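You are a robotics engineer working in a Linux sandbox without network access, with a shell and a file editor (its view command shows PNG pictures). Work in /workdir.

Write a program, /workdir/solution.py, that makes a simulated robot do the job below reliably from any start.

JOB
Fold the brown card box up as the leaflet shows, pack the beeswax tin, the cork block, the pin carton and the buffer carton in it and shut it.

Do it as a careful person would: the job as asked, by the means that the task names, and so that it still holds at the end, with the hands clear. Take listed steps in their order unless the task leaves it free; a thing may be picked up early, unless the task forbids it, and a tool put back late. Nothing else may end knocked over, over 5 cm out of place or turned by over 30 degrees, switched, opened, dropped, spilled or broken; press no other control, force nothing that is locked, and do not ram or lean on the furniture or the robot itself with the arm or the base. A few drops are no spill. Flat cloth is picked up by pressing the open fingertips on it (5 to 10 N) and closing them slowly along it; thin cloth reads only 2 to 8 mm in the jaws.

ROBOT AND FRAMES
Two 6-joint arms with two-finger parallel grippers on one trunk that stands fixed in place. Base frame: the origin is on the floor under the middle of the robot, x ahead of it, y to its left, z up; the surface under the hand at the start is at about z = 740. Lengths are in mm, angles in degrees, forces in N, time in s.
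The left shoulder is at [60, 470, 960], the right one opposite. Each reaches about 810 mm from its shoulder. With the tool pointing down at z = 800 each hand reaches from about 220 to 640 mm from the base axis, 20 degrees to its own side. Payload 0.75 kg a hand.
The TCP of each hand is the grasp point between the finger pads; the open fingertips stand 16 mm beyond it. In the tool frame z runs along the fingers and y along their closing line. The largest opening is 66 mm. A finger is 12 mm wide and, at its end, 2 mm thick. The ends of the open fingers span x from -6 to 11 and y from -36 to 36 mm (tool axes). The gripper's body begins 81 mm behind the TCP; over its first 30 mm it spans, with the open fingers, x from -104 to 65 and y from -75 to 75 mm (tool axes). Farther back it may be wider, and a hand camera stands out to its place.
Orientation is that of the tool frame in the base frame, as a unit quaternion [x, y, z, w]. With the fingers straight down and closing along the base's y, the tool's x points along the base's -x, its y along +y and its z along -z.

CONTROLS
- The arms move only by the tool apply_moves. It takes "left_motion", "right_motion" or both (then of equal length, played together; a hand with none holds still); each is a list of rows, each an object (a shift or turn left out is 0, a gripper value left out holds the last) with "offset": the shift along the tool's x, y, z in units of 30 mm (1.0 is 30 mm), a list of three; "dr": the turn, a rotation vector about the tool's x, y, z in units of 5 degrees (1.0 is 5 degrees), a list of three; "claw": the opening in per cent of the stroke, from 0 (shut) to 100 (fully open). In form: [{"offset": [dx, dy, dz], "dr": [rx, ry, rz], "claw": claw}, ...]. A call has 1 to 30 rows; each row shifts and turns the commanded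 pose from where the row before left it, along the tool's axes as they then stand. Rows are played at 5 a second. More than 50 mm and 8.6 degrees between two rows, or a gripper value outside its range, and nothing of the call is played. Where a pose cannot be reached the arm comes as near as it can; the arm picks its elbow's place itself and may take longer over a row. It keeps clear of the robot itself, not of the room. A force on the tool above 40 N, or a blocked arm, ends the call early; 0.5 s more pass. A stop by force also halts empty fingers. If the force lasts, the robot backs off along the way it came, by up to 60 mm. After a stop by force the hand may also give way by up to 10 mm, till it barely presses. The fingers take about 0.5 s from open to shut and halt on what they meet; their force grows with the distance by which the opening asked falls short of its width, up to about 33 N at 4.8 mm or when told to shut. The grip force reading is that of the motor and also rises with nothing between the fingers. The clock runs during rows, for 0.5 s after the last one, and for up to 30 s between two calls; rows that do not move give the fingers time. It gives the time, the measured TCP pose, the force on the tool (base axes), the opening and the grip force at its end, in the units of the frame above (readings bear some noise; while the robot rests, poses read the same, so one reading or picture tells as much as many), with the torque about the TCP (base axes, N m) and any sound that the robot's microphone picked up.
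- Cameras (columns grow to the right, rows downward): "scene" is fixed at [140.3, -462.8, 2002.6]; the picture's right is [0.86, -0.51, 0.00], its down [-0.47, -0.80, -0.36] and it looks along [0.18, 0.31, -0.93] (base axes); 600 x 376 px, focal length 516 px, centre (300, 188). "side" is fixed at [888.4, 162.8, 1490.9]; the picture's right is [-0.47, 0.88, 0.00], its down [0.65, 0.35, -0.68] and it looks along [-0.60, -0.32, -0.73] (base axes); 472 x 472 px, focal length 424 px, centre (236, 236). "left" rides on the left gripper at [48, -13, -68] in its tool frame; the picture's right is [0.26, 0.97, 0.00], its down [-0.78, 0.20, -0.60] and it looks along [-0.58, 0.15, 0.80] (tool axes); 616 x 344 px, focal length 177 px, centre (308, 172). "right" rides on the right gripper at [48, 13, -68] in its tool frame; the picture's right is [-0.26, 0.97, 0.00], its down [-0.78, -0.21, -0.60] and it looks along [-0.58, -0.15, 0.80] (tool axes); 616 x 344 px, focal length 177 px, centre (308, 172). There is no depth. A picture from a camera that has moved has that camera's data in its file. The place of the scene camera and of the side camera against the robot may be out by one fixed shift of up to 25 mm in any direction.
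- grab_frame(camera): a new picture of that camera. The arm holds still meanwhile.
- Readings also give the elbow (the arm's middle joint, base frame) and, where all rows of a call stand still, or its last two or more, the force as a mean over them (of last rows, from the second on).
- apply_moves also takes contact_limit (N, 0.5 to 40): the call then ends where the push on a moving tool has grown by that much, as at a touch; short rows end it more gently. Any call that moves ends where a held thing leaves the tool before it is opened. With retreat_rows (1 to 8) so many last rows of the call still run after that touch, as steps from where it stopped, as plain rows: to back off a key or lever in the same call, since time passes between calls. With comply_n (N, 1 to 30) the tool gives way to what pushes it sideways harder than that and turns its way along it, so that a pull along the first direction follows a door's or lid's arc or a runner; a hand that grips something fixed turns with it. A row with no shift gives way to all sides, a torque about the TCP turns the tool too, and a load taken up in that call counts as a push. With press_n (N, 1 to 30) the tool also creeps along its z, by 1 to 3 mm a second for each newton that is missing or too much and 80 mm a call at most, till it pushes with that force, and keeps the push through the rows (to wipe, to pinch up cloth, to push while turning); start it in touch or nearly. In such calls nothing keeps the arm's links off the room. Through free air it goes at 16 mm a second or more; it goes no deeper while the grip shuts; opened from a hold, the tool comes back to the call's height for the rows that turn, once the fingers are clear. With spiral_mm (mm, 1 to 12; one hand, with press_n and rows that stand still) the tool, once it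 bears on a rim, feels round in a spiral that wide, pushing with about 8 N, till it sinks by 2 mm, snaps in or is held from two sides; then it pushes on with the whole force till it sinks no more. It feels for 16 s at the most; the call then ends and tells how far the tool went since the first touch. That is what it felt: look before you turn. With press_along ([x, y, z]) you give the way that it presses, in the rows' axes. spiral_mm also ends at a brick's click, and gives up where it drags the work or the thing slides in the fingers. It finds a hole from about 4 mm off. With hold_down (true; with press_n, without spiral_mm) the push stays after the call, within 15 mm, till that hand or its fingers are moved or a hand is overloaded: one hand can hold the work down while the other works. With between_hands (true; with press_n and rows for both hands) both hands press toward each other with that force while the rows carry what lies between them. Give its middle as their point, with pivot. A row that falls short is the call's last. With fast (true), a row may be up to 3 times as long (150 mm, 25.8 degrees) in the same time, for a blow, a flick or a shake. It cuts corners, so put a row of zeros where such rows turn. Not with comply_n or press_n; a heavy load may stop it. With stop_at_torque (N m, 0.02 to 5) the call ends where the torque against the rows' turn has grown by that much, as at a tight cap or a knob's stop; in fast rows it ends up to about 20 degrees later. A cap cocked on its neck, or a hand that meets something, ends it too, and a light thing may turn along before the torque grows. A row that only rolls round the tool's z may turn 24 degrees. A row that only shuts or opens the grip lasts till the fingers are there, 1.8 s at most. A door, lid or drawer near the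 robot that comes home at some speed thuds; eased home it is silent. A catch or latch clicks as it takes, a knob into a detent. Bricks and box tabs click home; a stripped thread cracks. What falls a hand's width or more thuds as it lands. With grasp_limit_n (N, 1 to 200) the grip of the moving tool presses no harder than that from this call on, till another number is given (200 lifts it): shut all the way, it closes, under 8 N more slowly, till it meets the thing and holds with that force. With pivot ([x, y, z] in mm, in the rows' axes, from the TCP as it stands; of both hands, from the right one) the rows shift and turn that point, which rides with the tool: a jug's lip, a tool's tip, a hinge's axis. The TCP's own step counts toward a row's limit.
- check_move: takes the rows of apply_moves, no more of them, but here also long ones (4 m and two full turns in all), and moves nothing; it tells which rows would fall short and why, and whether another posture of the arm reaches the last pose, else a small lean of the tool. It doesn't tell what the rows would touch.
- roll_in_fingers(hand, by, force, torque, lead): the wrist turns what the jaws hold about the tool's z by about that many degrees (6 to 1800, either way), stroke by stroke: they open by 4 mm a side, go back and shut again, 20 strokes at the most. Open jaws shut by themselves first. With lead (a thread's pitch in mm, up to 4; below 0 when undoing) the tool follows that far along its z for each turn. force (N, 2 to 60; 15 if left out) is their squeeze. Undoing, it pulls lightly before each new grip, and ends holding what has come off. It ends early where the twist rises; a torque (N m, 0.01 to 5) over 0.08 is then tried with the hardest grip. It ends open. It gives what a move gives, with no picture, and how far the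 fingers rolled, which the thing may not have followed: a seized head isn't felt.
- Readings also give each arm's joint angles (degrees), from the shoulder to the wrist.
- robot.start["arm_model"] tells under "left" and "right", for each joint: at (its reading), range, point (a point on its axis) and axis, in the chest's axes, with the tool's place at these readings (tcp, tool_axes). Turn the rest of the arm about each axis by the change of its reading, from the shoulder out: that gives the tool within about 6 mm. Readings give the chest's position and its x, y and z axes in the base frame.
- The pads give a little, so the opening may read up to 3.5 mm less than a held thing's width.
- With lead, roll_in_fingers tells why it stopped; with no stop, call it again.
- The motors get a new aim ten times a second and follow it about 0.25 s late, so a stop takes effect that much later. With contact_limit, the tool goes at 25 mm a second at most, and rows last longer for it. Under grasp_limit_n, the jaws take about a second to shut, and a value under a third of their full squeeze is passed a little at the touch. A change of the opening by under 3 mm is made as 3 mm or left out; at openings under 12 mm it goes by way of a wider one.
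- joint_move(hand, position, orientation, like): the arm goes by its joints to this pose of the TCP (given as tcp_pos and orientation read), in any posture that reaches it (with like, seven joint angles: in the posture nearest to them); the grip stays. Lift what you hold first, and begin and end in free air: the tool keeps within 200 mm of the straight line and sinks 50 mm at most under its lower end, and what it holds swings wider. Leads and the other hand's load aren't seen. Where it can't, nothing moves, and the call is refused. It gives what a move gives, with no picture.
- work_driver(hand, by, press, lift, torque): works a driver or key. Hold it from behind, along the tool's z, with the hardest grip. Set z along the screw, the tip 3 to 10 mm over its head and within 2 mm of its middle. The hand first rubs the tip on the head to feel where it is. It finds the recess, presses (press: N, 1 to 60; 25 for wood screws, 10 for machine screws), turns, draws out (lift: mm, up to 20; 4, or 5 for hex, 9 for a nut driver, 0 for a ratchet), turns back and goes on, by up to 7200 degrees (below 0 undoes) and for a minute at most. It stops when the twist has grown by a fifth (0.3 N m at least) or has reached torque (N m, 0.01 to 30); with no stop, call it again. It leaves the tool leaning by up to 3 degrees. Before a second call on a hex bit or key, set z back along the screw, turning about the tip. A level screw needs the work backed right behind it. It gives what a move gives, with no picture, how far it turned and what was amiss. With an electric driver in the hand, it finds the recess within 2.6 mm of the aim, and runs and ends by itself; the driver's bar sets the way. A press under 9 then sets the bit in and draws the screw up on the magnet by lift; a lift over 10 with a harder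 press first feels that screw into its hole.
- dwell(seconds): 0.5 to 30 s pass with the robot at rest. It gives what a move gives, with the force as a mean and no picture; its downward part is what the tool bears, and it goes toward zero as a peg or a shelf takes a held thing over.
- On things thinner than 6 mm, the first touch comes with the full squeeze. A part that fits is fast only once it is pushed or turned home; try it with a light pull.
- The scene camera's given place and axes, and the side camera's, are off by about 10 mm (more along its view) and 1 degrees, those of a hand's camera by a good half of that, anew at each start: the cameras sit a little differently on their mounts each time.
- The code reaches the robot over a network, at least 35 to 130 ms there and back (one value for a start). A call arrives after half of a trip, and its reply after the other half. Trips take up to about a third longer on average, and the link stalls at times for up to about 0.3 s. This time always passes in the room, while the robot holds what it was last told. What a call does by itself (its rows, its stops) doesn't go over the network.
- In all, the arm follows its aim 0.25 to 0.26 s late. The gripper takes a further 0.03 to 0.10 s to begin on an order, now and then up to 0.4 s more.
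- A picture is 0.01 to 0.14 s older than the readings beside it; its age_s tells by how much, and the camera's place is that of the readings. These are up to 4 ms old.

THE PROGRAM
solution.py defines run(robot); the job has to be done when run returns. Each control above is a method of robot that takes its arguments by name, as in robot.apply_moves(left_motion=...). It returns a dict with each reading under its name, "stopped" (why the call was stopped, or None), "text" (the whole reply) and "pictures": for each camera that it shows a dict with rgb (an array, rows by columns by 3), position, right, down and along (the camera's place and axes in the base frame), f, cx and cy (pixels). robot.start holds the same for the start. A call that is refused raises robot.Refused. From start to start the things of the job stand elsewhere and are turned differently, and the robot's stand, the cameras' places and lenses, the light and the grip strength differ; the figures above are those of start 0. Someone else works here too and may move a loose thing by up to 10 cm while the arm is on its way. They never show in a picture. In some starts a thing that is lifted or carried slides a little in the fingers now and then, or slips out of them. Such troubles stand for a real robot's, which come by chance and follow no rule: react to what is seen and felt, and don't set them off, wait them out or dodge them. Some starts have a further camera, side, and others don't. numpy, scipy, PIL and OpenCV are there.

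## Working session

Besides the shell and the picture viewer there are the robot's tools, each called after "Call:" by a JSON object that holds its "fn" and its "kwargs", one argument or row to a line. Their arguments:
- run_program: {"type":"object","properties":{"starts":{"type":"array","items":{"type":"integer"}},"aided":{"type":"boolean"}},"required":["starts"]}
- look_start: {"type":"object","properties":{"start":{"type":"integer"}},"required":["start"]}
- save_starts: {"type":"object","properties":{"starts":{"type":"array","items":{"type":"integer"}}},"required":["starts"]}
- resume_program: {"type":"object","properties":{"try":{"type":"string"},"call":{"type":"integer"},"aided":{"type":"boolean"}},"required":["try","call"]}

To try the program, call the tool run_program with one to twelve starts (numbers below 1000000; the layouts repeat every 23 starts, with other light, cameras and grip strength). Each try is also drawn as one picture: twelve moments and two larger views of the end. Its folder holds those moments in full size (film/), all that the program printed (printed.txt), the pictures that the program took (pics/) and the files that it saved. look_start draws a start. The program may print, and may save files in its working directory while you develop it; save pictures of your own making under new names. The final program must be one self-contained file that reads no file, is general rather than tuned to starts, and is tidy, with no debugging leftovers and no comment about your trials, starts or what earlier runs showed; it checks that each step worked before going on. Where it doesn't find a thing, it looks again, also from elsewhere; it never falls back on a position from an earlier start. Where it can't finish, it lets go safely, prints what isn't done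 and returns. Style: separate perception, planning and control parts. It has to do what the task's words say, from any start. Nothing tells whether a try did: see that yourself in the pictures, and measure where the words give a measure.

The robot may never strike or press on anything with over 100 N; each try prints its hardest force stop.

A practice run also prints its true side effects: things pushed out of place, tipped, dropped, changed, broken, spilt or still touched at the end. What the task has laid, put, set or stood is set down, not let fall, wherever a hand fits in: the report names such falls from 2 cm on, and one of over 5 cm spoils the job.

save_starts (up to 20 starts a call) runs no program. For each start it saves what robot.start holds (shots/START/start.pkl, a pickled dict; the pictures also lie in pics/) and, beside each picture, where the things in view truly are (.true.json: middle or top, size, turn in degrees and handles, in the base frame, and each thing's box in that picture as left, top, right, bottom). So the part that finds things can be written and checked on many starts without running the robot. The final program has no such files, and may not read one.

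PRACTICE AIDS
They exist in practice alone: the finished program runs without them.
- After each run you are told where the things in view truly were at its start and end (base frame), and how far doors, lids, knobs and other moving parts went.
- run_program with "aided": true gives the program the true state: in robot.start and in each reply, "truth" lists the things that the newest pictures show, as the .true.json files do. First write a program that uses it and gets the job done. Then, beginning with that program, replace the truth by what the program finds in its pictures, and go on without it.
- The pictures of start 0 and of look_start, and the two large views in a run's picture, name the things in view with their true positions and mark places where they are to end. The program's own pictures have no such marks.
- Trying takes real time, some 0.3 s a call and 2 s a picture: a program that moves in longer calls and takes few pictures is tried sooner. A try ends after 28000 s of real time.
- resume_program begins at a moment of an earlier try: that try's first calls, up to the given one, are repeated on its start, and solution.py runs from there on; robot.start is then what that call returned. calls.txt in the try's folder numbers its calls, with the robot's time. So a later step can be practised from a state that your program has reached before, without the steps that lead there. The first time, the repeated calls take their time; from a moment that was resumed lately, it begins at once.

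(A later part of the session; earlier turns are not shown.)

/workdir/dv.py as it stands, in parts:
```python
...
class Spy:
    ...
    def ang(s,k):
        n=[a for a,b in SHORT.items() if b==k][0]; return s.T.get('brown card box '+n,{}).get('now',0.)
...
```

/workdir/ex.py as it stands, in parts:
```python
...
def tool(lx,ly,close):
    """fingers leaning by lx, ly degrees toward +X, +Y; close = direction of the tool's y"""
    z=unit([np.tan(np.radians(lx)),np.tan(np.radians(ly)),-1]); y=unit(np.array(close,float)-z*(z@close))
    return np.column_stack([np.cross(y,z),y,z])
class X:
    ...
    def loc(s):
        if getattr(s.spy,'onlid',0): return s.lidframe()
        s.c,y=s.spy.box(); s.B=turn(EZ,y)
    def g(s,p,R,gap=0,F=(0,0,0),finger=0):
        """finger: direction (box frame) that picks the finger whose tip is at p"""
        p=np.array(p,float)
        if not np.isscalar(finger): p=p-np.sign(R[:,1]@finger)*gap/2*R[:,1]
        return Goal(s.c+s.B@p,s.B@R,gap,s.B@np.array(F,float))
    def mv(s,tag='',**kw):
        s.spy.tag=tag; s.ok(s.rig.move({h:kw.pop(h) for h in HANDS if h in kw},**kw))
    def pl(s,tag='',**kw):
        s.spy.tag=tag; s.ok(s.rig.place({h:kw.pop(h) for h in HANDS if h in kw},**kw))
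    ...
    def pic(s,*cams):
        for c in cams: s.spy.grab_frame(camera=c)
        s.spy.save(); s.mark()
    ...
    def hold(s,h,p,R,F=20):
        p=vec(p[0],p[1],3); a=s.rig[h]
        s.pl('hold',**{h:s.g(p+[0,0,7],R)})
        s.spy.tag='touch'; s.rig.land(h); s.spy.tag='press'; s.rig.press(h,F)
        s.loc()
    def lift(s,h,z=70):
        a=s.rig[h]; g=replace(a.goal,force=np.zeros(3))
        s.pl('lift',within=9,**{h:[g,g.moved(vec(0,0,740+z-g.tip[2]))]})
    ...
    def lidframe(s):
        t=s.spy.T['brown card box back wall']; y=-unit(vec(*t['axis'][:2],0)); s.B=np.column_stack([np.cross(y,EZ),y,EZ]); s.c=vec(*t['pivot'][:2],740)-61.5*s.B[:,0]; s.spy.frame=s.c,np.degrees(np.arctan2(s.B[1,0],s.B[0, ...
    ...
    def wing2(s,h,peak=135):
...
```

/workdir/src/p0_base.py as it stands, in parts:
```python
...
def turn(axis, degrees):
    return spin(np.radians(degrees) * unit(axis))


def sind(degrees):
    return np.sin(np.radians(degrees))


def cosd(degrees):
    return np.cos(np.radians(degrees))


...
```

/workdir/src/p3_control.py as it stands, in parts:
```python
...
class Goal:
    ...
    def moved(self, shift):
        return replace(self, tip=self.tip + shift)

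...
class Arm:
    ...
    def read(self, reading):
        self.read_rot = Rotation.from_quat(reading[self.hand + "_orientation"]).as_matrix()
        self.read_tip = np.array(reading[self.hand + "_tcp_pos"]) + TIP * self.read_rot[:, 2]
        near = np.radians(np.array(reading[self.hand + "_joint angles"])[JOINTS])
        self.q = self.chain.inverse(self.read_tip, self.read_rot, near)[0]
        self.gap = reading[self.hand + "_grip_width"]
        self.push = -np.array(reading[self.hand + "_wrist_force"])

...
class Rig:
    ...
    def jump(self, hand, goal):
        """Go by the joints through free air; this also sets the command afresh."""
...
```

View /workdir/start0/pics/000_scene.png

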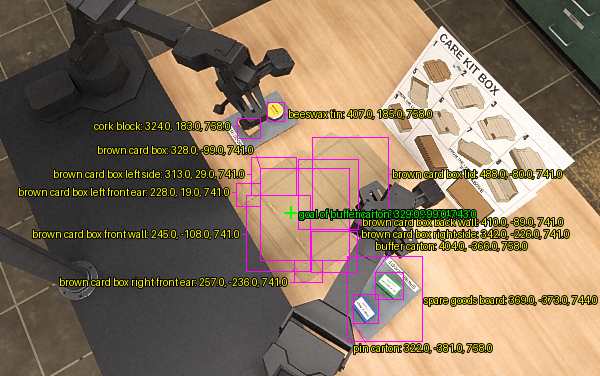

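```bash
cd /workdir && ls runs | tail -8; ls v; cat L; cat mont.py; cat col.py; cat rect.py; ./L 039 | tail -20; ls runs/036*; ls runs/036*/pics
```

```text
032_start18
033_start18
034_start18
035_start18
036_start18
037_start18
038_start18
039_start18
a.png
b.png
m0.png
m1.png
m2.png
#!/bin/bash
d=$(ls -d /workdir/runs/${1:-}* | tail -1); cat $d/log.txt
import sys,cv2,glob,numpy as np
# usage: mont.py run out cols scale name... ; name = prefix of pic e.g. 003_right or index list
run=sorted(glob.glob('runs/%s*'%sys.argv[1]))[-1]; cols=int(sys.argv[2]); sc=float(sys.argv[3])
fs=[]
for n in sys.argv[4:]:
    crop=None
    if '@' in n: n,c=n.split('@'); crop=[int(v) for v in c.split(',')]
    for f in sorted(glob.glob(f'{run}/pics/{n}*.png')+glob.glob(f'{run}/{n}*.png')): fs.append((f,crop))
ims=[]
for f,crop in fs:
    im=cv2.imread(f)
    if crop: im=im[crop[1]:crop[3],crop[0]:crop[2]]
    im=cv2.resize(im,None,fx=sc,fy=sc,interpolation=cv2.INTER_CUBIC if sc>1 else cv2.INTER_AREA)
    cv2.putText(im,f.split('/')[-1][:-4],(3,14),0,0.5,(0,0,255),1); ims.append(im)
h=max(i.shape[0] for i in ims); w=max(i.shape[1] for i in ims)
ims=[cv2.copyMakeBorder(i,0,h-i.shape[0],0,w-i.shape[1],0) for i in ims]
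while len(ims)%cols: ims.append(np.zeros_like(ims[0]))
cv2.imwrite('v/a.png',np.vstack([np.hstack(ims[i:i+cols]) for i in range(0,len(ims),cols)])); print(len(fs),'pics')
import sys; sys.path.insert(0,'/workdir/src')
from p1_model import *
NAMES={'LS':'left side','RS':'right side','LFE':'left front ear','RFE':'right front ear','LBE':'left back ear','RBE':'right back ear','FW':'front wall','WT':'wall top','IW':'inner wall','BW':'back wall','LID':'lid','FLAP':'flap','LW':'left wing','RW':'right wing'}
BACK={v:k for k,v in NAMES.items()}
def tool(lx,ly,close):
    z=unit([np.tan(np.radians(lx)),np.tan(np.radians(ly)),-1]); y=unit(np.array(close,float)-z*(z@close))
    return np.column_stack([np.cross(y,z),y,z])
def boxpts(x,y,h,st=4):
    ax=[np.linspace(a,b,int(abs(b-a)/st)+2) for a,b in(x,y,h)]; G=np.stack(np.meshgrid(*ax,indexing='ij'),-1)
    m=np.zeros(G.shape[:3],bool); m[[0,-1]]=m[:,[0,-1]]=True; m[:,:,[0,-1]]=True
    return G[m]*[1,1,-1]
def grip(gap):
    P={}
    for n,s in(('f+',1),('f-',-1)):
        o=[]
        for h in np.arange(0,87,2.):
            w=min(5.5+.287*h,25); o.append(boxpts((-w,w),(gap/2+.07*h,gap/2+2+.42*h),(h,h),2))
        o=np.vstack(o); w=np.minimum(5.5-.287*o[:,2],25)
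        o=o[(abs(abs(o[:,0])-w)<1e-6)|(abs(o[:,1]-gap/2+.07*o[:,2])<1e-6)|(abs(o[:,1]-gap/2-2+.42*o[:,2])<1e-6)]
        P[n]=np.unique(o,axis=0)*[1,s,1]
    P['body']=boxpts((-37,37),(-77,77),(87,120)); P['cam']=boxpts((40,65),(-25,25),(86,110)); P['d405']=boxpts((-105,-60),(-22,22),(103,155)); P['wrist']=boxpts((-60,37),(-35,35),(120,230))
    return P
def pdist(p,outline):
    o=outline; a=o; b=np.roll(o,-1,0); d=b-a
    t=np.clip(np.einsum('nij,ij->ni',p[:,None,:2]-a,d)/(d*d).sum(1),0,1); e=np.linalg.norm(p[:,None,:2]-a-t[...,None]*d,axis=2).min(1)
    r=p[:,None,:2]-a; cr=d[:,0]*r[...,1]-d[:,1]*r[...,0]; ins=(cr>0).all(1)|(cr<0).all(1)
    dz=abs(p[:,2]-1.5)-1.5
    return np.where(ins,dz,np.hypot(e,np.maximum(dz,0)))
def cloud(tip,R,gap,finger=None):
    tip=np.array(tip,float)
    if finger is not None: tip=tip-np.sign(R[:,1]@finger)*gap/2*R[:,1]
    return {n:p@R.T+tip for n,p in grip(gap).items()}
def check(C,ang={},xb=330,lim=15,pose=None,other=None):
    F=panel_frames({NAMES[k]:v for k,v in ang.items()}); out=[]
    for n,p in C.items():
        q=p if pose is None else (p-pose[1])@pose[0]
        for k,pan in PANELS.items():
            R,t=F[k]; d=pdist((q-t)@R,pan.outline).min()
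            if d<lim: out.append('%s/%s %.0f'%(n,BACK.get(k,k),d))
        dx=p[:,0]-(180-xb); dz=np.maximum(46-p[:,2],p[:,2]-110); d=np.where((dx<0)&(dz<0),np.maximum(dx,dz),np.hypot(np.maximum(dx,0),np.maximum(dz,0))).min()
        if d<lim+10: out.append('%s/PLAT %.0f'%(n,d))
        if p[:,2].min()<lim and n[0]!='f': out.append('%s/TABLE %.0f'%(n,p[:,2].min()))
    if other:
        from scipy.spatial import cKDTree
        T=cKDTree(np.vstack(list(other.values())))
        for n,p in C.items():
            d=T.query(p)[0].min()
            if d<lim+15: out.append('%s/HAND %.0f'%(n,d))
    return ', '.join(out)
import pickle,json,cv2,numpy as np
def proj(c,P):
    d=P-np.array(c['position']); z=d@np.array(c['along'])
    return np.stack([c['cx']+c['f']*(d@np.array(c['right']))/z,c['cy']+c['f']*(d@np.array(c['down']))/z],-1)
def rectify(c,x0,x1,y0,y1,res,z=743,pose=None):
    X,Y=np.meshgrid(np.arange(x1,x0,-res),np.arange(y1,y0,-res),indexing='ij')
    if pose is not None:
        a=np.radians(pose[2]); X,Y=pose[0]+X*np.cos(a)-Y*np.sin(a),pose[1]+X*np.sin(a)+Y*np.cos(a)
    uv=proj(c,np.stack([X,Y,np.full(X.shape,z)],-1)).astype(np.float32)-0.5
    return cv2.remap(c['rgb'],uv[...,0],uv[...,1],cv2.INTER_CUBIC)
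if __name__=='__main__':
    ims=[]
    for s in range(23):
        d=pickle.load(open(f'shots/{s}/start.pkl','rb'))
        im=rectify(d['pictures']['scene'],50,850,-520,440,2.5)[...,::-1].copy()
        for x in range(100,850,100): cv2.line(im,(0,int((850-x)/2.5)),(400,int((850-x)/2.5)),(255,0,0),1)
        cv2.line(im,(176,0),(176,400),(255,0,0),1)
        cv2.putText(im,str(s),(5,25),0,1,(0,0,255),2); ims.append(im)
    ims.append(ims[0]*0)
    cv2.imwrite('v/a.png',np.vstack([np.hstack(ims[i*5:i*5+5]) for i in range(4)]))
#166   | box=297,-56,803/y8/t89 LS=88 RS=88 LFE=90 RFE=90 LBE=89 RBE=90 FW=89 WT=80 IW=99 BW=89 LW=1.4 
#167 return L(20,111,43) e(-2.9,-4.0,3.6) P(-0,4,-0) w2 R(26,-104,39) e(3.1,-6.5,-0.1) P(-2,-2,1) w2  | box=246,-61,776/y8/t34 RS=89 RBE=88 BW=46 
#168 open R(17,-104,39) e(2.1,-5.9,0.2) P(-3,-2,0) w30  | box=250,-61,780/y10/t34 BW=45 
#169 up R(14,-104,107) e(3.9,-3.6,-1.5) P(1,0,3) w30  | box=251,-61,782/y10/t34 
#170  pic scene | LBE=85 
calls.txt
film
film.png
log.txt
pics
pics.pkl
printed.txt
rec.pkl
snap.pkl
solution.py
144_left.json
144_left.png
150_scene.json
150_scene.png
168_scene.json
168_scene.png
185_scene.json
185_scene.png
195_side.json
195_side.png
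201_scene.json
201_scene.png
202_side.json
202_side.png
203_left.json
203_left.png
204_right.json
204_right.png
```

```bash
cd /workdir && python mont.py 036 2 1.3 201_scene 202_side@0,50,472,340 203_left 204_right; ./L 036 | tail -40 | cut -c1-220
```

```text
4 pics
#134   |  
#135 back L(60,79,24) e(6.7,8.8,-4.6) P(-2,-0,4) w2  | box=326,-53,741/y8/t0 LS=89 LBE=87 
#136 open L(54,71,29) e(0.1,0.1,0.3) P(-1,2,2) w24  | LBE=82 
#137 up L(53,69,90) e(-0.2,-2.0,1.2) P(0,1,2) w24  | LBE=80 
#138 lift R(-7,-43,91) e(3.6,6.6,0.8) P(0,0,3)   | box=327,-53,742/y8/t0 
#139  pic scene |  
#140 ready L(-14,48,90) e(-0.2,1.4,-0.3) P(-2,4,3)  R(93,-100,86) e(-4.0,4.1,-2.5) P(3,3,-1) w37  |  
#141 hold L(-14,48,11) e(-0.6,1.1,0.5) P(-0,0,-1)   |  
#142 touch L(-17,49,-2) e(-2.0,0.6,-11.9) P(2,-4,-8)   | box=328,-54,741/y8/t0 
#143 press L(-17,49,-2) e(-1.9,0.9,-0.0) P(-1,1,-17)   |  
#144 over R(92,-105,58) e(-3.5,1.4,-0.8) P(0,-0,-1) w37  |  
#145  R(93,-107,56) e(-2.1,-0.7,-3.1) P(0,0,-2) w37  |  
#146  R(94,-107,56) e(-1.7,-0.8,-2.9) P(3,3,-0) w37  |  
#147 down R(97,-106,31) e(2.0,0.5,2.5) P(1,-0,-1) w37  |  
#148 grip R(98,-105,31) e(1.4,1.6,2.1) P(1,-1,-1) w2  | box=327,-54,741/y8/t0 RBE=-1.1 
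#149 ear R(25,-85,29) e(-1.7,1.9,-0.1) P(6,2,2) w2  | box=328,-54,741/y8/t0 RS=88 RBE=149 
#150   | box=329,-53,741/y9/t0 RS=89 
#151 back R(55,-66,30) e(-1.8,3.5,1.1) P(-3,-3,3) w2  | box=328,-54,741/y8/t0 RS=90 RBE=94 
#152 open R(59,-69,32) e(2.3,0.4,3.3) P(-4,-2,2) w24  | RBE=89 
#153 up R(60,-68,94) e(2.7,1.1,5.3) P(-1,-0,2) w24  |  
#154 lift L(-15,49,90) e(-0.7,-0.2,-0.2) P(-1,0,1)   | box=328,-55,741/y8/t0 
#155  pic scene |  
#156 high L(0,120,131) e(0.1,0.2,0.8) P(0,0,2) w36 R(2,-120,131) e(2.0,0.3,1.4) P(-3,-2,2) w36  |  
#157 over L(15,108,65) e(0.1,1.5,-1.9) P(0,0,-1) w36 R(10,-107,65) e(-4.9,-0.4,-1.5) P(1,0,-2) w36  |  
#158  R(13,-106,66) e(-1.9,0.0,-1.2) P(-1,-0,-1) w36  |  
#159 down L(16,105,22) e(1.2,-1.5,-0.1) P(1,-2,-2) w36 R(13,-105,23) e(-2.0,1.4,1.5) P(1,2,-2) w36  |  
#160 grip L(16,104,22) e(0.9,-4.0,-0.5) P(0,0,-0) w2 R(10,-103,22) e(-1.6,2.0,0.4) P(1,2,-1) w2  | box=330,-56,745/y9/t2 LS=88 RS=88 
#161 pitch20 L(18,109,38) e(-1.7,-2.4,1.7) P(-0,1,2) w2 R(21,-102,39) e(1.6,-0.3,2.6) P(-1,-1,2) w2  | box=305,-59,767/y8/t19 BW=11.9 
#162 pitch45 L(17,112,49) e(-1.7,-2.5,0.5) P(1,-2,-5) w2 R(28,-104,47) e(4.7,-6.4,-1.7) P(0,1,-0) w2  | box=262,-60,787/y7/t42 LBE=83 RBE=88 BW=40 
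#163 pitch65 L(17,113,55) e(-4.2,-2.9,3.0) P(4,-6,-14) w2 R(25,-106,45) e(3.5,-9.3,-7.2) P(1,2,-1) w2  | box=267,-59,797/y8/t61 LBE=87 BW=62 
#164 pitch92 L(15,114,56) e(-1.8,-3.1,9.2) P(4,-7,-22) w2 R(18,-106,38) e(1.1,-9.5,-9.6) P(4,2,-7) w2  | box=295,-56,803/y8/t88 RS=89 LBE=89 RBE=89 BW=88 LW=1.5 
#165  pic side | LW=1.4 
#166   | box=297,-56,803/y8/t89 RS=88 RBE=90 BW=89 
#167 return L(17,112,48) e(-4.8,-1.8,-0.9) P(-1,6,2) w2 R(28,-105,47) e(2.2,-5.8,-1.7) P(-3,-4,2) w2  | box=248,-59,787/y7/t44 RBE=88 BW=44 
#168 open L(17,113,48) e(-5.5,-1.6,-0.9) P(1,-1,1) w30 R(29,-104,48) e(2.0,-5.8,-1.6) P(-2,-3,2) w30  | box=247,-60,784/y7/t43 BW=43 
#169 up L(29,117,119) e(-1.5,-0.2,0.1) P(-0,1,3) w30 R(38,-108,118) e(4.3,-7.0,-1.0) P(-0,-0,2) w30  |  
#170  pic scene | LBE=84 
#171  pic side |  
#172  pic left |  
#173  pic right |  
```

View /workdir/v/a.png

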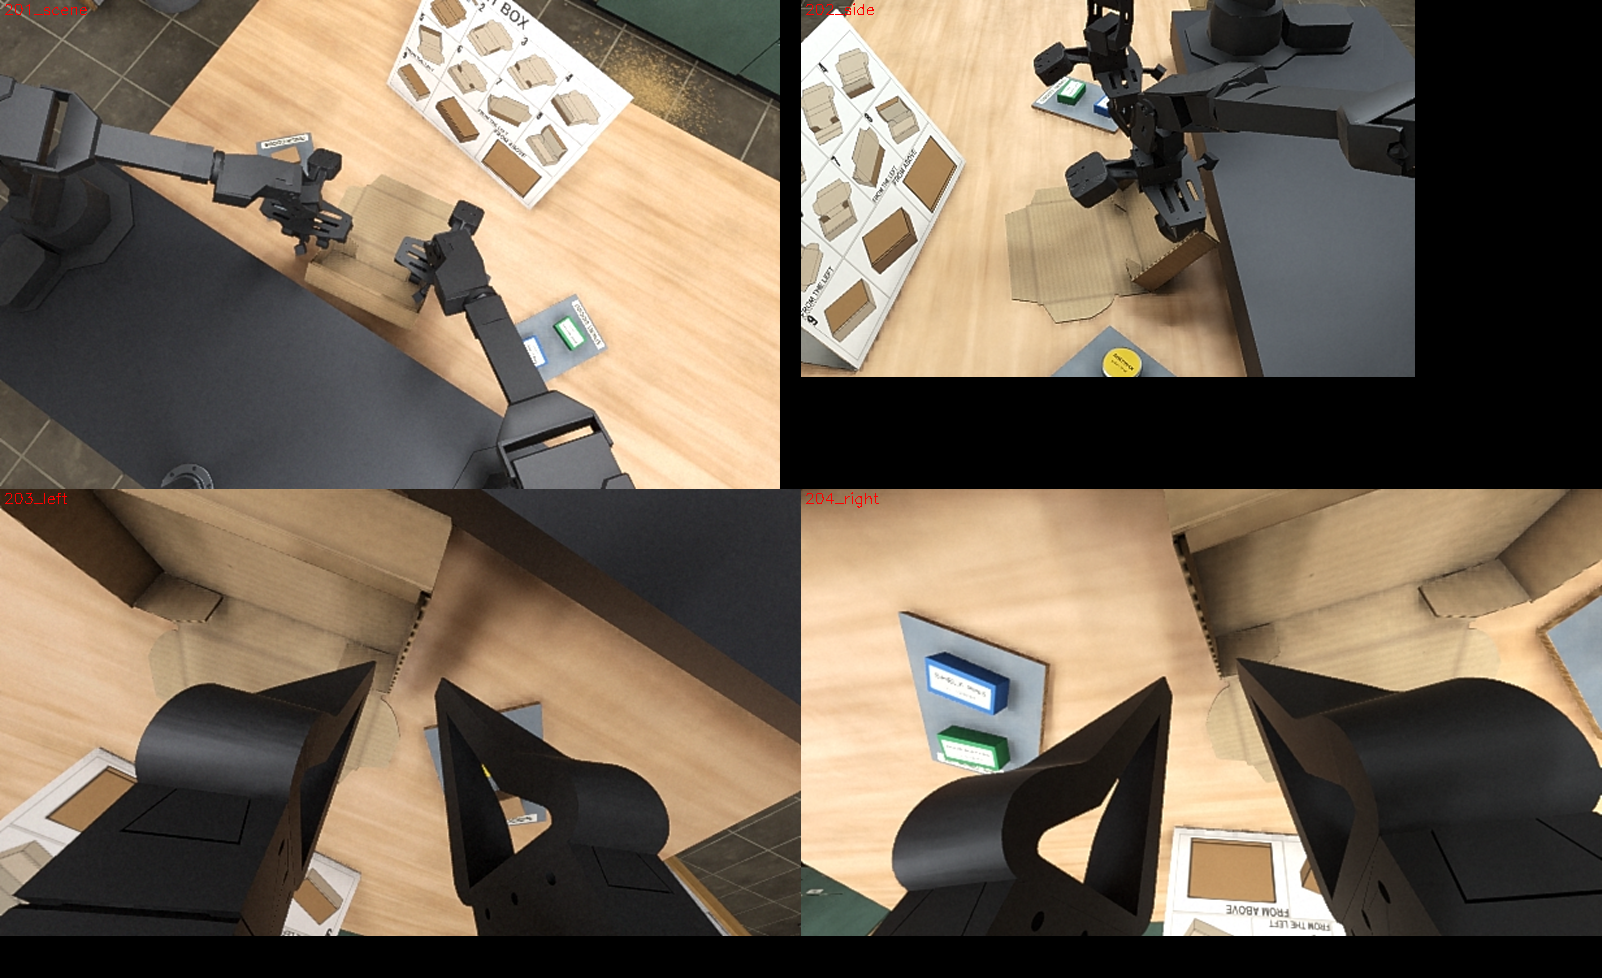

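```bash
cd /workdir && cat >> ex.py <<'EOF'
    def flap2(s,h,Y=40,peak=132,px=305,wait=30):
        sg=SIGN[h]; o=OTHER[h]; Rh=tool(0,22*sg,EY); s.loc(); b0=s.spy.ang('BW'); P=vec(61.5,sg*Y,1.5)
        u=lambda t:vec(cosd(t),0,sind(t)); R=lambda l:tool(l,0,sg*EX)
        E=P+191*u(b0)
        s.rig.jump(o,s.g((-15,-sg*55,100),Rh)); s.mv('gap',**{o:replace(s.rig[o].goal,gap=0)})
        s.hold(o,(-15,-sg*55),Rh,15); s.spy.finger={h:EX}
        s.rig.jump(h,s.g(E+[-20,0,25],R(0),66)); 
        s.pl('down',within=6,**{h:[s.g(E+[14,0,20],R(0),66,finger=EX),s.g(E+[14,0,-26],R(0),66,finger=EX)]})
        s.mv('raise',step=12,**{h:[s.g(P+164*u(t)+2*u(t-90),R(np.interp(t,[b0,72],[0,-14])),66,finger=EX) for t in np.linspace(b0+4,72,5)]})
        s.mv('grip',**{h:[s.g(P+164*u(72)+2*u(-18),R(-16),g,finger=EX) for g in (50,35,20,4)]+[s.g(P+164*u(72),R(-16),0)]},rest=3); s.spy.finger={}
        s.pic('side'); s.lift(o,90); s.pl('away',within=9,**{o:s.g((40,-sg*200,140),Rh)})
        p0=(s.c+s.B@P)[0]
        def at(t,fl,gap=0,up=0):
            f=(7.5+0.425*fl)*0.0065/.156*min(fl/15,1)
            return s.g(P+156*u(t)+(8+up)*u(t+fl),R(t+fl-90),gap,-f*EZ*(gap==0)).moved(np.interp(t,[5,40],[px-p0,0])*EX)
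        s.mv('lower',step=15,**{h:[at(t,np.interp(t,[20,72],[70,2])) for t in np.linspace(72,20,9)]})
        s.pic('side')
        s.mv('fold',step=15,swing=4,**{h:[at(t,np.interp(t,[3,20],[peak,70])) for t in np.linspace(20,3,7)]})
        s.pic('side'); s.spy.dwell(seconds=wait)
        s.mv('back',**{h:[at(2,f) for f in np.linspace(peak,80,6)]})
        s.mv('open',rest=2,**{h:at(2,80,24)}); s.pl('up',within=9,**{h:at(2,80,24,60)})
EOF
cat > solution.py <<'EOF'
import sys; sys.path.insert(0,'/workdir')
from ex import *
def run(robot):
    x=X(robot,165,'036'); x.spy.dwell(seconds=30); x.lidframe()
    piv=x.c+x.B@vec(61.5,0,1.5); ax=x.B@EY; g0={k:replace(x.rig[k].goal,force=np.zeros(3)) for k in HANDS}
    def at(k,ps): T=turn(ax,ps-92); return replace(g0[k],tip=piv+T@(g0[k].tip-piv)+np.interp(ps,[10,50],[75,0])*EX,rot=T@g0[k].rot)
    x.mv('return',swing=4,**{k:[at(k,p) for p in np.linspace(92,2,19)] for k in HANDS})
    x.mv('open',rest=2,**{k:replace(x.rig[k].goal,gap=30) for k in HANDS}); x.mv('up',**{k:x.rig[k].goal.moved(vec(0,0,80)) for k in HANDS})
    x.pic('scene'); x.flap2('right'); x.pic('scene'); x.spy.onlid=1; x.loc()
    x.wing2('left'); x.pic('scene'); x.wing2('right'); x.pic('scene','side','left','right')
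EOF
```

```text
(no output)
```

Call:
{"fn": "resume_program", "kwargs": {
  "try": "036_start18",
  "call": 165,
  "aided": true
}}

```text
start 18: the program crashed; ended at 517 s after 12 calls; force stops 0; side effects: care box is still touched; picture: runs/040_start18/film.png
truly, at the start (base frame, mm): brown card box middle [319.0, -54.0, 741.0], turned -85.0 degrees; beeswax tin middle [325.0, 183.0, 758.0], turned 134.0 degrees; brown card box inside top [321.0, -54.0, 743.0], turned -85.0 degrees; cork block middle [385.0, 240.0, 758.0], turned 142.0 degrees; pin carton middle [312.0, -390.0, 758.0], turned 54.0 degrees; buffer carton middle [384.0, -433.0, 758.0], turned 65.0 degrees; brown card box left side middle [308.0, 74.0, 741.0], turned to 0.0 degrees (shut 90.0, open 0.0); brown card box left back ear middle [391.0, 80.0, 741.0], turned to 0.0 degrees (shut 90.0, open 0.0); brown card box left front ear middle [223.0, 67.0, 741.0], turned to -0.0 degrees (shut 90.0, open 0.0); finish goods board middle [360.0, 216.0, 744.0], turned 134.0 degrees; brown card box right side middle [330.0, -182.0, 741.0], turned to 0.0 degrees (shut 90.0, open 0.0); brown card box left lid wing middle [473.0, 77.0, 741.0], turned to 0.0 degrees (shut 90.0, open 0.0); brown card box back wall middle [402.0, -47.0, 741.0], turned to -0.0 degrees (shut 90.0, open 0.0); brown card box right back ear middle [412.0, -174.0, 741.0], turned to 0.0 degrees (shut 90.0, open 0.0); brown card box right front ear middle [245.0, -188.0, 741.0], turned to -0.0 degrees (shut 90.0, open 0.0); brown card box front wall middle [236.0, -61.0, 741.0], turned to -0.0 degrees (shut 90.0, open 0.0)
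truly, at the end (base frame, mm): brown card box middle [313.0, -56.0, 741.0], turned -80.0 degrees; beeswax tin middle [325.0, 183.0, 758.0], turned 134.0 degrees; brown card box inside top [314.0, -55.0, 743.0], turned -80.0 degrees; cork block middle [385.0, 240.0, 758.0], turned 142.0 degrees; pin carton middle [312.0, -390.0, 758.0], turned 54.0 degrees; buffer carton middle [384.0, -433.0, 758.0], turned 65.0 degrees; brown card box left side middle [295.0, 50.0, 763.0], turned to 88.4 degrees (shut 90.0, open 0.0); brown card box lid flap middle [496.0, -24.0, 862.0], turned to 0.1 degrees (shut 90.0, open 0.0); brown card box inner wall middle [259.0, -65.0, 765.0], turned to 99.2 degrees (shut 90.0, open 0.0); brown card box left back ear middle [359.0, 36.0, 764.0], turned to 84.4 degrees (shut 90.0, open 0.0); brown card box front wall middle [252.0, -66.0, 763.0], turned to 89.4 degrees (shut 90.0, open 0.0); brown card box wall top middle [255.0, -65.0, 785.0], turned to 79.7 degrees (shut 90.0, open 0.0); brown card box back wall middle [389.0, -43.0, 756.0], turned to 43.9 degrees (shut 90.0, open 0.0); brown card box lid middle [444.0, -33.0, 811.0], turned to 0.4 degrees (shut 90.0, open 0.0); brown card box right lid wing middle [466.0, -149.0, 813.0], turned to 0.0 degrees (shut 90.0, open 0.0); brown card box right back ear middle [385.0, -127.0, 763.0], turned to 88.0 degrees (shut 90.0, open 0.0)
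truly, parts that move: brown card box left side turns from 90 (shut) to 0 (open) degrees: 0 at the start, 0 to 88.4 on the way, 88.4 at the end; brown card box left back ear turns from 90 (shut) to 0 (open) degrees: 0 at the start, 0 to 89.5 on the way, 84.4 at the end; brown card box left front ear turns from 90 (shut) to 0 (open) degrees: -0 at the start, -0 to -0 on the way, -0 at the end; brown card box right side turns from 90 (shut) to 0 (open) degrees: 0 at the start, 0 to 88.5 on the way, 88.5 at the end; brown card box left lid wing turns from 90 (shut) to 0 (open) degrees: 0 at the start, 0 to 1.4 on the way, 1.4 at the end; brown card box back wall turns from 90 (shut) to 0 (open) degrees: -0 at the start, -0 to 89.3 on the way, 43.9 at the end; brown card box right back ear turns from 90 (shut) to 0 (open) degrees: 0 at the start, 0 to 89.5 on the way, 88 at the end; brown card box right front ear turns from 90 (shut) to 0 (open) degrees: -0 at the start, -0 to 89.8 on the way, 89.7 at the end
Traceback (most recent call last):
  File "solution.py", line 9, in run
    x.pic('scene'); x.flap2('right'); x.pic('scene'); x.spy.onlid=1; x.loc()
                    ~~~~~~~^^^^^^^^^
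  File "/workdir/ex.py", line 265, in flap2
    s.pl('down',within=6,**{h:[s.g(E+[14,0,20],R(0),66,finger=EX),s.g(E+[14,0,-26],R(0),66,finger=EX)]})
    ~~~~^^^^^^^^^^^^^^^^^^^^^^^^^^^^^^^^^^^^^^^^^^^^^^^^^^^^^^^^^^^^^^^^^^^^^^^^^^^^^^^^^^^^^^^^^^^^^^^^
  File "/workdir/ex.py", line 27, in pl
    s.spy.tag=tag; s.ok(s.rig.place({h:kw.pop(h) for h in HANDS if h in kw},**kw))
                        ~~~~~~~~~~~^^^^^^^^^^^^^^^^^^^^^^^^^^^^^^^^^^^^^^^^^^^^^^
  File "/workdir/src/p3_control.py", line 242, in place
    done = self.move(paths, **options)
  File "/workdir/src/p3_control.py", line 204, in move
    left = self.play(stages, step, swing, rest, options)
  File "/workdir/src/p3_control.py", line 219, in play
    added = self.add_rows(rows, {h: starts[h].toward(ends[h], k / count) for h in ends})
  File "/workdir/src/p3_control.py", line 232, in add_rows
    ends = {hand: self[hand].command_for(goal) for hand, goal in goals.items()}
                  ~~~~~~~~~~~~~~~~~~~~~~^^^^^^
  File "/workdir/src/p3_control.py", line 120, in command_for
    raise Failed(f"the {self.hand} hand cannot reach {np.round(goal.tip)}")
p0_base.Failed: the right hand cannot reach [497. -64. 894.]
```

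```bash
cd /workdir && ./L | cut -c1-200
```

```text
#166   | box=297,-56,803/y8/t89 LS=88 RS=88 LFE=90 RFE=90 LBE=90 RBE=90 FW=89 WT=80 IW=99 BW=89 LW=1.4 
#167 return L(19,109,33) e(-20.1,-1.2,18.0) P(2,-1,-6) w2 R(22,-102,31) e(-13.5,0.7,16.5) P(1,0,-3) w2  | box=290,-61,761/y9/t19 RS=89 LBE=84 RBE=88 BW=44 
#168  L(15,104,21) e(-0.9,-4.0,6.2) P(-1,2,-9) w2 R(10,-104,16) e(-2.3,1.5,0.7) P(0,1,-4) w2  | box=312,-55,742/y9/t0 
#169 open L(15,107,15) e(-1.0,-0.3,-0.2) P(-0,-0,-2) w30 R(11,-103,16) e(-1.6,2.3,1.0) P(-1,-2,1) w30  | box=312,-55,741/y9/t0 
#170 up L(14,105,96) e(-2.4,-2.2,0.8) P(-1,-0,4) w30 R(13,-103,96) e(0.6,2.4,0.7) P(-1,0,2) w30  |  
#171  pic scene |  
#172  L(-19,64,79) e(-35.6,-43.7,-16.4) P(-1,2,2) w30  |  
#173 gap L(-19,62,80) e(-0.1,-1.8,1.3) P(1,1,2)   |  
#174 hold L(-16,56,9) e(-1.2,1.4,-0.9) P(-0,1,-1)   |  
#175 touch L(-15,58,-1) e(0.2,1.5,-11.3) P(1,-4,-7)   | box=313,-56,741/y10/t0 
#176 press L(-14,59,-1) e(0.4,2.2,-0.0) P(-1,4,-13)   |  
#177  R(182.2,-46.7,146.9) e(157.2,57.8,52.1) P(5,4,0) w30  |  
```

```bash
cd /workdir && python - <<'EOF'
import re
s=open('ex.py').read()
s=s.replace("R=lambda l:tool(l,0,sg*EX)\n        E=P+191","R=lambda l,ly=0:tool(l,-sg*ly,sg*EX)\n        E=P+191")
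s=s.replace("s.rig.jump(h,s.g(E+[-20,0,25],R(0),66)); ","s.rig.jump(h,s.g(E+[-30,0,45],R(5,15),66)); ")
s=s.replace("[s.g(E+[14,0,20],R(0),66,finger=EX),s.g(E+[14,0,-26],R(0),66,finger=EX)]","[s.g(E+[14,0,20],R(3,15),66,finger=EX),s.g(E+[14,0,-26],R(0,15),66,finger=EX)]")
s=s.replace("R(np.interp(t,[b0,72],[0,-14])),66","R(np.interp(t,[b0,72],[0,-14]),np.interp(t,[b0,72],[15,0])),66")
open('ex.py','w').write(s)
EOF
cat > solution.py <<'EOF'
import sys; sys.path.insert(0,'/workdir')
from ex import *
def run(robot):
    x=X(robot,171,'040'); x.flap2('right',Y=45); x.pic('scene'); x.spy.onlid=1; x.loc()
    x.wing2('left'); x.pic('scene'); x.wing2('right'); x.pic('scene','side','left','right')
EOF
```

```text
(no output)
```

Call:
{"fn": "resume_program", "kwargs": {
  "try": "040_start18",
  "call": 171,
  "aided": true
}}

```text
start 18: the program crashed; ended at 528 s after 12 calls; force stops 0; side effects: care box flap is still touched; picture: runs/041_start18/film.png
truly, at the start (base frame, mm): brown card box middle [319.0, -54.0, 741.0], turned -85.0 degrees; beeswax tin middle [325.0, 183.0, 758.0], turned 134.0 degrees; brown card box inside top [321.0, -54.0, 743.0], turned -85.0 degrees; cork block middle [385.0, 240.0, 758.0], turned 142.0 degrees; pin carton middle [312.0, -390.0, 758.0], turned 54.0 degrees; buffer carton middle [384.0, -433.0, 758.0], turned 65.0 degrees; brown card box left side middle [308.0, 74.0, 741.0], turned to 0.0 degrees (shut 90.0, open 0.0); brown card box left back ear middle [391.0, 80.0, 741.0], turned to 0.0 degrees (shut 90.0, open 0.0); brown card box left front ear middle [223.0, 67.0, 741.0], turned to -0.0 degrees (shut 90.0, open 0.0); finish goods board middle [360.0, 216.0, 744.0], turned 134.0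 degrees; brown card box right side middle [330.0, -182.0, 741.0], turned to 0.0 degrees (shut 90.0, open 0.0); brown card box left lid wing middle [473.0, 77.0, 741.0], turned to 0.0 degrees (shut 90.0, open 0.0); brown card box back wall middle [402.0, -47.0, 741.0], turned to -0.0 degrees (shut 90.0, open 0.0); brown card box right back ear middle [412.0, -174.0, 741.0], turned to 0.0 degrees (shut 90.0, open 0.0); brown card box right front ear middle [245.0, -188.0, 741.0], turned to -0.0 degrees (shut 90.0, open 0.0); brown card box front wall middle [236.0, -61.0, 741.0], turned to -0.0 degrees (shut 90.0, open 0.0)
truly, at the end (base frame, mm): brown card box middle [304.0, -64.0, 743.0], turned -79.0 degrees; beeswax tin middle [325.0, 183.0, 758.0], turned 134.0 degrees; brown card box inside top [305.0, -63.0, 745.0], turned -79.0 degrees; cork block middle [385.0, 240.0, 758.0], turned 142.0 degrees; pin carton middle [312.0, -390.0, 758.0], turned 54.0 degrees; buffer carton middle [384.0, -433.0, 758.0], turned 65.0 degrees; brown card box lid flap middle [425.0, -43.0, 906.0], turned to 1.8 degrees (shut 90.0, open 0.0); brown card box lid middle [400.0, -47.0, 837.0], turned to 3.4 degrees (shut 90.0, open 0.0); brown card box right lid wing middle [423.0, -162.0, 837.0], turned to 0.0 degrees (shut 90.0, open 0.0); brown card box left lid wing middle [380.0, 69.0, 841.0], turned to -1.5 degrees (shut 90.0, open 0.0); brown card box back wall middle [373.0, -51.0, 764.0], turned to 66.4 degrees (shut 90.0, open 0.0); brown card box right back ear middle [377.0, -134.0, 765.0], turned to 88.0 degrees (shut 90.0, open 0.0); finish goods board middle [360.0, 216.0, 744.0], turned 134.0 degrees; brown card box left side middle [284.0, 41.0, 767.0], turned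 to 88.4 degrees (shut 90.0, open 0.0); brown card box left back ear middle [347.0, 28.0, 767.0], turned to 87.2 degrees (shut 90.0, open 0.0); brown card box right side middle [323.0, -169.0, 763.0], turned to 88.5 degrees (shut 90.0, open 0.0)
truly, parts that move: brown card box left side turns from 90 (shut) to 0 (open) degrees: 0 at the start, 0 to 88.4 on the way, 88.4 at the end; brown card box left back ear turns from 90 (shut) to 0 (open) degrees: 0 at the start, 0 to 89.5 on the way, 87.2 at the end; brown card box left front ear turns from 90 (shut) to 0 (open) degrees: -0 at the start, -0 to -0 on the way, -0 at the end; brown card box right side turns from 90 (shut) to 0 (open) degrees: 0 at the start, 0 to 88.5 on the way, 88.5 at the end; brown card box left lid wing turns from 90 (shut) to 0 (open) degrees: 0 at the start, -1.5 to 1.4 on the way, -1.5 at the end; brown card box back wall turns from 90 (shut) to 0 (open) degrees: -0 at the start, -0 to 89.3 on the way, 66.4 at the end; brown card box right back ear turns from 90 (shut) to 0 (open) degrees: 0 at the start, 0 to 89.5 on the way, 88 at the end; brown card box right front ear turns from 90 (shut) to 0 (open) degrees: -0 at the start, -0 to 89.8 on the way, 89.7 at the end
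Traceback (most recent call last):
  File "solution.py", line 4, in run
    x=X(robot,171,'040'); x.flap2('right',Y=45); x.pic('scene'); x.spy.onlid=1; x.loc()
                          ~~~~~~~^^^^^^^^^^^^^^
  File "/workdir/ex.py", line 273, in flap2
    s.mv('lower',step=15,**{h:[at(t,np.interp(t,[20,72],[70,2])) for t in np.linspace(72,20,9)]})
    ~~~~^^^^^^^^^^^^^^^^^^^^^^^^^^^^^^^^^^^^^^^^^^^^^^^^^^^^^^^^^^^^^^^^^^^^^^^^^^^^^^^^^^^^^^^^^
  File "/workdir/ex.py", line 25, in mv
    s.spy.tag=tag; s.ok(s.rig.move({h:kw.pop(h) for h in HANDS if h in kw},**kw))
                        ~~~~~~~~~~^^^^^^^^^^^^^^^^^^^^^^^^^^^^^^^^^^^^^^^^^^^^^^
  File "/workdir/src/p3_control.py", line 204, in move
    left = self.play(stages, step, swing, rest, options)
  File "/workdir/src/p3_control.py", line 219, in play
    added = self.add_rows(rows, {h: starts[h].toward(ends[h], k / count) for h in ends})
  File "/workdir/src/p3_control.py", line 232, in add_rows
    ends = {hand: self[hand].command_for(goal) for hand, goal in goals.items()}
                  ~~~~~~~~~~~~~~~~~~~~~~^^^^^^
  File "/workdir/src/p3_control.py", line 120, in command_for
    raise Failed(f"the {self.hand} hand cannot reach {np.round(goal.tip)}")
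p0_base.Failed: the right hand cannot reach [447. -79. 891.]
```

```bash
cd /workdir && ./L | cut -c1-200
```

```text
#172  L(-19,64,79) e(-35.1,-43.8,-16.2) P(-1,2,2) w30  | box=312,-55,741/y9/t0 LS=88 RS=89 LFE=90 RFE=90 LBE=84 RBE=88 FW=89 WT=80 IW=99 BW=44 LW=1.4 
#173 gap L(-18,62,81) e(0.5,-1.7,1.7) P(-1,2,2)   |  
#174 hold L(-16,57,9) e(-0.6,2.1,-1.0) P(0,1,-1)   |  
#175 touch L(-16,59,-2) e(-0.0,1.5,-11.6) P(1,-5,-6)   | box=314,-57,741/y10/t0 
#176 press L(-15,59,-2) e(-0.0,1.9,0.0) P(-0,4,-14)   | box=313,-57,741/y10/t0 
#177  R(180.4,-47.2,171.3) e(155.2,56.6,75.4) P(6,3,2) w30  |  
#178 down R(211.6,-44.2,107.2) e(-1.0,0.7,-1.3) P(5,4,-0)   |  
#179 raise R(115.7,-47.3,156.1) e(1.6,-2.2,-0.8) P(5,4,2)   | LBE=88 BW=69 LID=3.6 LW=-0 
#180 grip R(120.7,-40.4,156.0) e(1.9,0.3,-1.1) P(3,0,0) w2  | box=309,-58,741/y8/t0 LBE=87 BW=68 FLAP=0.8 LW=-1.3 
#181  pic side |  
#182 lift L(-1,61,94) e(2.3,-0.3,3.8) P(-1,2,3)   | box=304,-63,743/y11/t1 BW=67 LID=3.4 FLAP=1.7 LW=-1.5 
#183 away L(55,205,139) e(1.2,0.3,-0.5) P(-1,2,1)   | box=304,-64,743/y11/t1 BW=66 FLAP=1.8 
```

```bash
cd /workdir && python - <<'EOF'
s=open('ex.py').read()
i=s.index("        p0=(s.c+s.B@P)[0]\n"); j=s.index("        s.pic('side'); s.spy.dwell(seconds=wait)\n        s.mv('back',**{h:[at(2,f)")
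s=s[:i]+'''        s.flap3(h,Y,peak,px,wait)
    def flap3(s,h,Y=40,peak=132,px=315,wait=30):
        sg=SIGN[h]; P=vec(61.5,sg*Y,1.5); u=lambda t:vec(cosd(t),0,sind(t)); R=lambda l,ly=0:tool(l,-sg*ly,sg*EX)
        p0=(s.c+s.B@vec(61.5,0,0))[0]
        def at(t,fl,gap=0,up=0):
            f=np.interp(fl,[2,15],[0,4])
            return s.g(P+156*u(t)+(8+up)*u(t+fl),R(t+fl-90),gap,-f*EZ*(gap==0)).moved((px-p0)*EX)
        s.mv('carry',step=15,**{h:at(72,2)})
        for a,b in((72,50),(50,25),(25,3)):
            s.mv('lower',step=15,swing=4,**{h:[at(t,np.interp(t,[3,25,50,72],[peak,85,40,2])) for t in np.linspace(a,b,5)]})
'''+s[j:]
open('ex.py','w').write(s)
EOF
cat > solution.py <<'EOF'
import sys; sys.path.insert(0,'/workdir')
from ex import *
def run(robot):
    x=X(robot,183,'041'); x.c=vec(309,-58,740); x.B=turn(EZ,9); x.flap3('right',Y=45); x.pic('scene'); x.spy.onlid=1; x.loc()
    x.wing2('left'); x.pic('scene'); x.wing2('right'); x.pic('scene','side','left','right')
EOF
```

```text
(no output)
```

Call:
{"fn": "resume_program", "kwargs": {
  "try": "041_start18",
  "call": 183,
  "aided": true
}}

```text
start 18: the program crashed; ended at 567 s after 6 calls; force stops 0; side effects: care box flap is still touched; picture: runs/042_start18/film.png
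truly, at the start (base frame, mm): brown card box middle [319.0, -54.0, 741.0], turned -85.0 degrees; beeswax tin middle [325.0, 183.0, 758.0], turned 134.0 degrees; brown card box inside top [321.0, -54.0, 743.0], turned -85.0 degrees; cork block middle [385.0, 240.0, 758.0], turned 142.0 degrees; pin carton middle [312.0, -390.0, 758.0], turned 54.0 degrees; buffer carton middle [384.0, -433.0, 758.0], turned 65.0 degrees; brown card box left side middle [308.0, 74.0, 741.0], turned to 0.0 degrees (shut 90.0, open 0.0); brown card box left back ear middle [391.0, 80.0, 741.0], turned to 0.0 degrees (shut 90.0, open 0.0); brown card box left front ear middle [223.0, 67.0, 741.0], turned to -0.0 degrees (shut 90.0, open 0.0); finish goods board middle [360.0, 216.0, 744.0], turned 134.0 degrees; brown card box right side middle [330.0, -182.0, 741.0], turned to 0.0 degrees (shut 90.0, open 0.0); brown card box left lid wing middle [473.0, 77.0, 741.0], turned to 0.0 degrees (shut 90.0, open 0.0); brown card box back wall middle [402.0, -47.0, 741.0], turned to -0.0 degrees (shut 90.0, open 0.0); brown card box right back ear middle [412.0, -174.0, 741.0], turned to 0.0 degrees (shut 90.0, open 0.0); brown card box right front ear middle [245.0, -188.0, 741.0], turned to -0.0 degrees (shut 90.0, open 0.0); brown card box front wall middle [236.0, -61.0, 741.0], turned to -0.0 degrees (shut 90.0, open 0.0)
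truly, at the end (base frame, mm): brown card box middle [277.0, -57.0, 782.0], turned -83.0 degrees; beeswax tin middle [325.0, 183.0, 758.0], turned 134.0 degrees; brown card box inside top [280.0, -57.0, 782.0], turned -83.0 degrees; cork block middle [385.0, 240.0, 758.0], turned 142.0 degrees; pin carton middle [312.0, -390.0, 758.0], turned 54.0 degrees; buffer carton middle [384.0, -433.0, 758.0], turned 65.0 degrees; brown card box lid flap middle [467.0, -34.0, 754.0], turned to 134.0 degrees (shut 90.0, open 0.0); brown card box lid middle [423.0, -39.0, 741.0], turned to -0.0 degrees (shut 90.0, open 0.0); brown card box right lid wing middle [440.0, -156.0, 741.0], turned to 0.0 degrees (shut 90.0, open 0.0); brown card box back wall middle [345.0, -49.0, 741.0], turned to 40.8 degrees (shut 90.0, open 0.0); brown card box right back ear middle [346.0, -132.0, 760.0], turned to 87.8 degrees (shut 90.0, open 0.0); brown card box left side middle [279.0, 51.0, 798.0], turned to 88.5 degrees (shut 90.0, open 0.0); brown card box left lid wing middle [411.0, 78.0, 741.0], turned to 0.0 degrees (shut 90.0, open 0.0); finish goods board middle [360.0, 216.0, 744.0], turned 134.0 degrees; brown card box left back ear middle [327.0, 32.0, 759.0], turned to 84.0 degrees (shut 90.0, open 0.0); brown card box right side middle [304.0, -162.0, 798.0], turned to 88.5 degrees (shut 90.0, open 0.0)
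truly, parts that move: brown card box left side turns from 90 (shut) to 0 (open) degrees: 0 at the start, 0 to 88.5 on the way, 88.5 at the end; brown card box left back ear turns from 90 (shut) to 0 (open) degrees: 0 at the start, 0 to 87.5 on the way, 84 at the end; brown card box left front ear turns from 90 (shut) to 0 (open) degrees: -0 at the start, -0 to -0 on the way, -0 at the end; brown card box right side turns from 90 (shut) to 0 (open) degrees: 0 at the start, 0 to 88.5 on the way, 88.5 at the end; brown card box left lid wing turns from 90 (shut) to 0 (open) degrees: 0 at the start, -1.5 to 1.4 on the way, 0 at the end; brown card box back wall turns from 90 (shut) to 0 (open) degrees: -0 at the start, -0 to 69.4 on the way, 40.8 at the end; brown card box right back ear turns from 90 (shut) to 0 (open) degrees: 0 at the start, 0 to 88 on the way, 87.8 at the end; brown card box right front ear turns from 90 (shut) to 0 (open) degrees: -0 at the start, -0 to -0 on the way, -0 at the end
Traceback (most recent call last):
  File "solution.py", line 4, in run
    x=X(robot,183,'041'); x.c=vec(309,-58,740); x.B=turn(EZ,9); x.flap3('right',Y=45); x.pic('scene'); x.spy.onlid=1; x.loc()
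                                                                ~~~~~~~^^^^^^^^^^^^^^
  File "/workdir/ex.py", line 280, in flap3
    s.mv('back',**{h:[at(2,f) for f in np.linspace(peak,80,6)]})
    ~~~~^^^^^^^^^^^^^^^^^^^^^^^^^^^^^^^^^^^^^^^^^^^^^^^^^^^^^^^^
  File "/workdir/ex.py", line 25, in mv
    s.spy.tag=tag; s.ok(s.rig.move({h:kw.pop(h) for h in HANDS if h in kw},**kw))
                        ~~~~~~~~~~^^^^^^^^^^^^^^^^^^^^^^^^^^^^^^^^^^^^^^^^^^^^^^
  File "/workdir/src/p3_control.py", line 204, in move
    left = self.play(stages, step, swing, rest, options)
  File "/workdir/src/p3_control.py", line 219, in play
    added = self.add_rows(rows, {h: starts[h].toward(ends[h], k / count) for h in ends})
  File "/workdir/src/p3_control.py", line 232, in add_rows
    ends = {hand: self[hand].command_for(goal) for hand, goal in goals.items()}
                  ~~~~~~~~~~~~~~~~~~~~~~^^^^^^
  File "/workdir/src/p3_control.py", line 120, in command_for
    raise Failed(f"the {self.hand} hand cannot reach {np.round(goal.tip)}")
p0_base.Failed: the right hand cannot reach [477. -68. 755.]
```

```bash
cd /workdir && ./L | cut -c1-200
```

```text
#184 carry R(116,-44,157) e(3.4,-3.8,-0.5) P(-6,-4,1) w2  | box=254,-65,743/y10/t1 LS=88 RS=89 LFE=90 RFE=90 LBE=88 RBE=88 FW=89 WT=80 IW=99 BW=69 LID=3.5 LW=-1.5 
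#185 lower R(162,-43,132) e(0.4,-1.2,2.6) P(-5,-3,-3) w2  | box=255,-64,742/y10/t0 LBE=85 BW=47 LID=4.8 FLAP=35 
#186 lower R(199,-41,70) e(-2.1,-3.7,-5.1) P(-1,-1,-3) w2  | box=255,-66,764/y9/t21 LBE=84 BW=39 LID=3.8 FLAP=84 
#187 lower R(188,-38,9) e(-1.8,-2.7,-6.2) P(-1,-0,-1) w2  | box=278,-57,782/y7/t41 BW=41 LID=0.9 FLAP=133 LW=-0.7 
#188  pic side |  
#189   | box=277,-57,782/y7/t41 LS=89 LID=0 FLAP=134 LW=0 
```

```bash
cd /workdir && cat > solution.py <<'EOF'
import sys; sys.path.insert(0,'/workdir')
from ex import *
def run(robot):
    x=X(robot,188,'042'); x.spy.dwell(seconds=30); x.spy.onlid=1; x.loc(); R=lambda l:tool(l,0,-EX); u=lambda t:vec(cosd(t),0,sind(t))
    at=lambda fl,gap=0,up=0:x.g(vec(217.5,-40,4)+(8+up)*u(fl),R(fl-88),gap)
    x.mv('back',right=[at(f) for f in np.linspace(132,95,5)]); x.mv('open',rest=2,right=at(95,26)); x.pl('up',within=9,right=at(95,26,60))
    x.pic('scene'); x.loc()
    x.wing2('left'); x.pic('scene'); x.wing2('right'); x.pic('scene','side','left','right')
EOF
```

```text
(no output)
```

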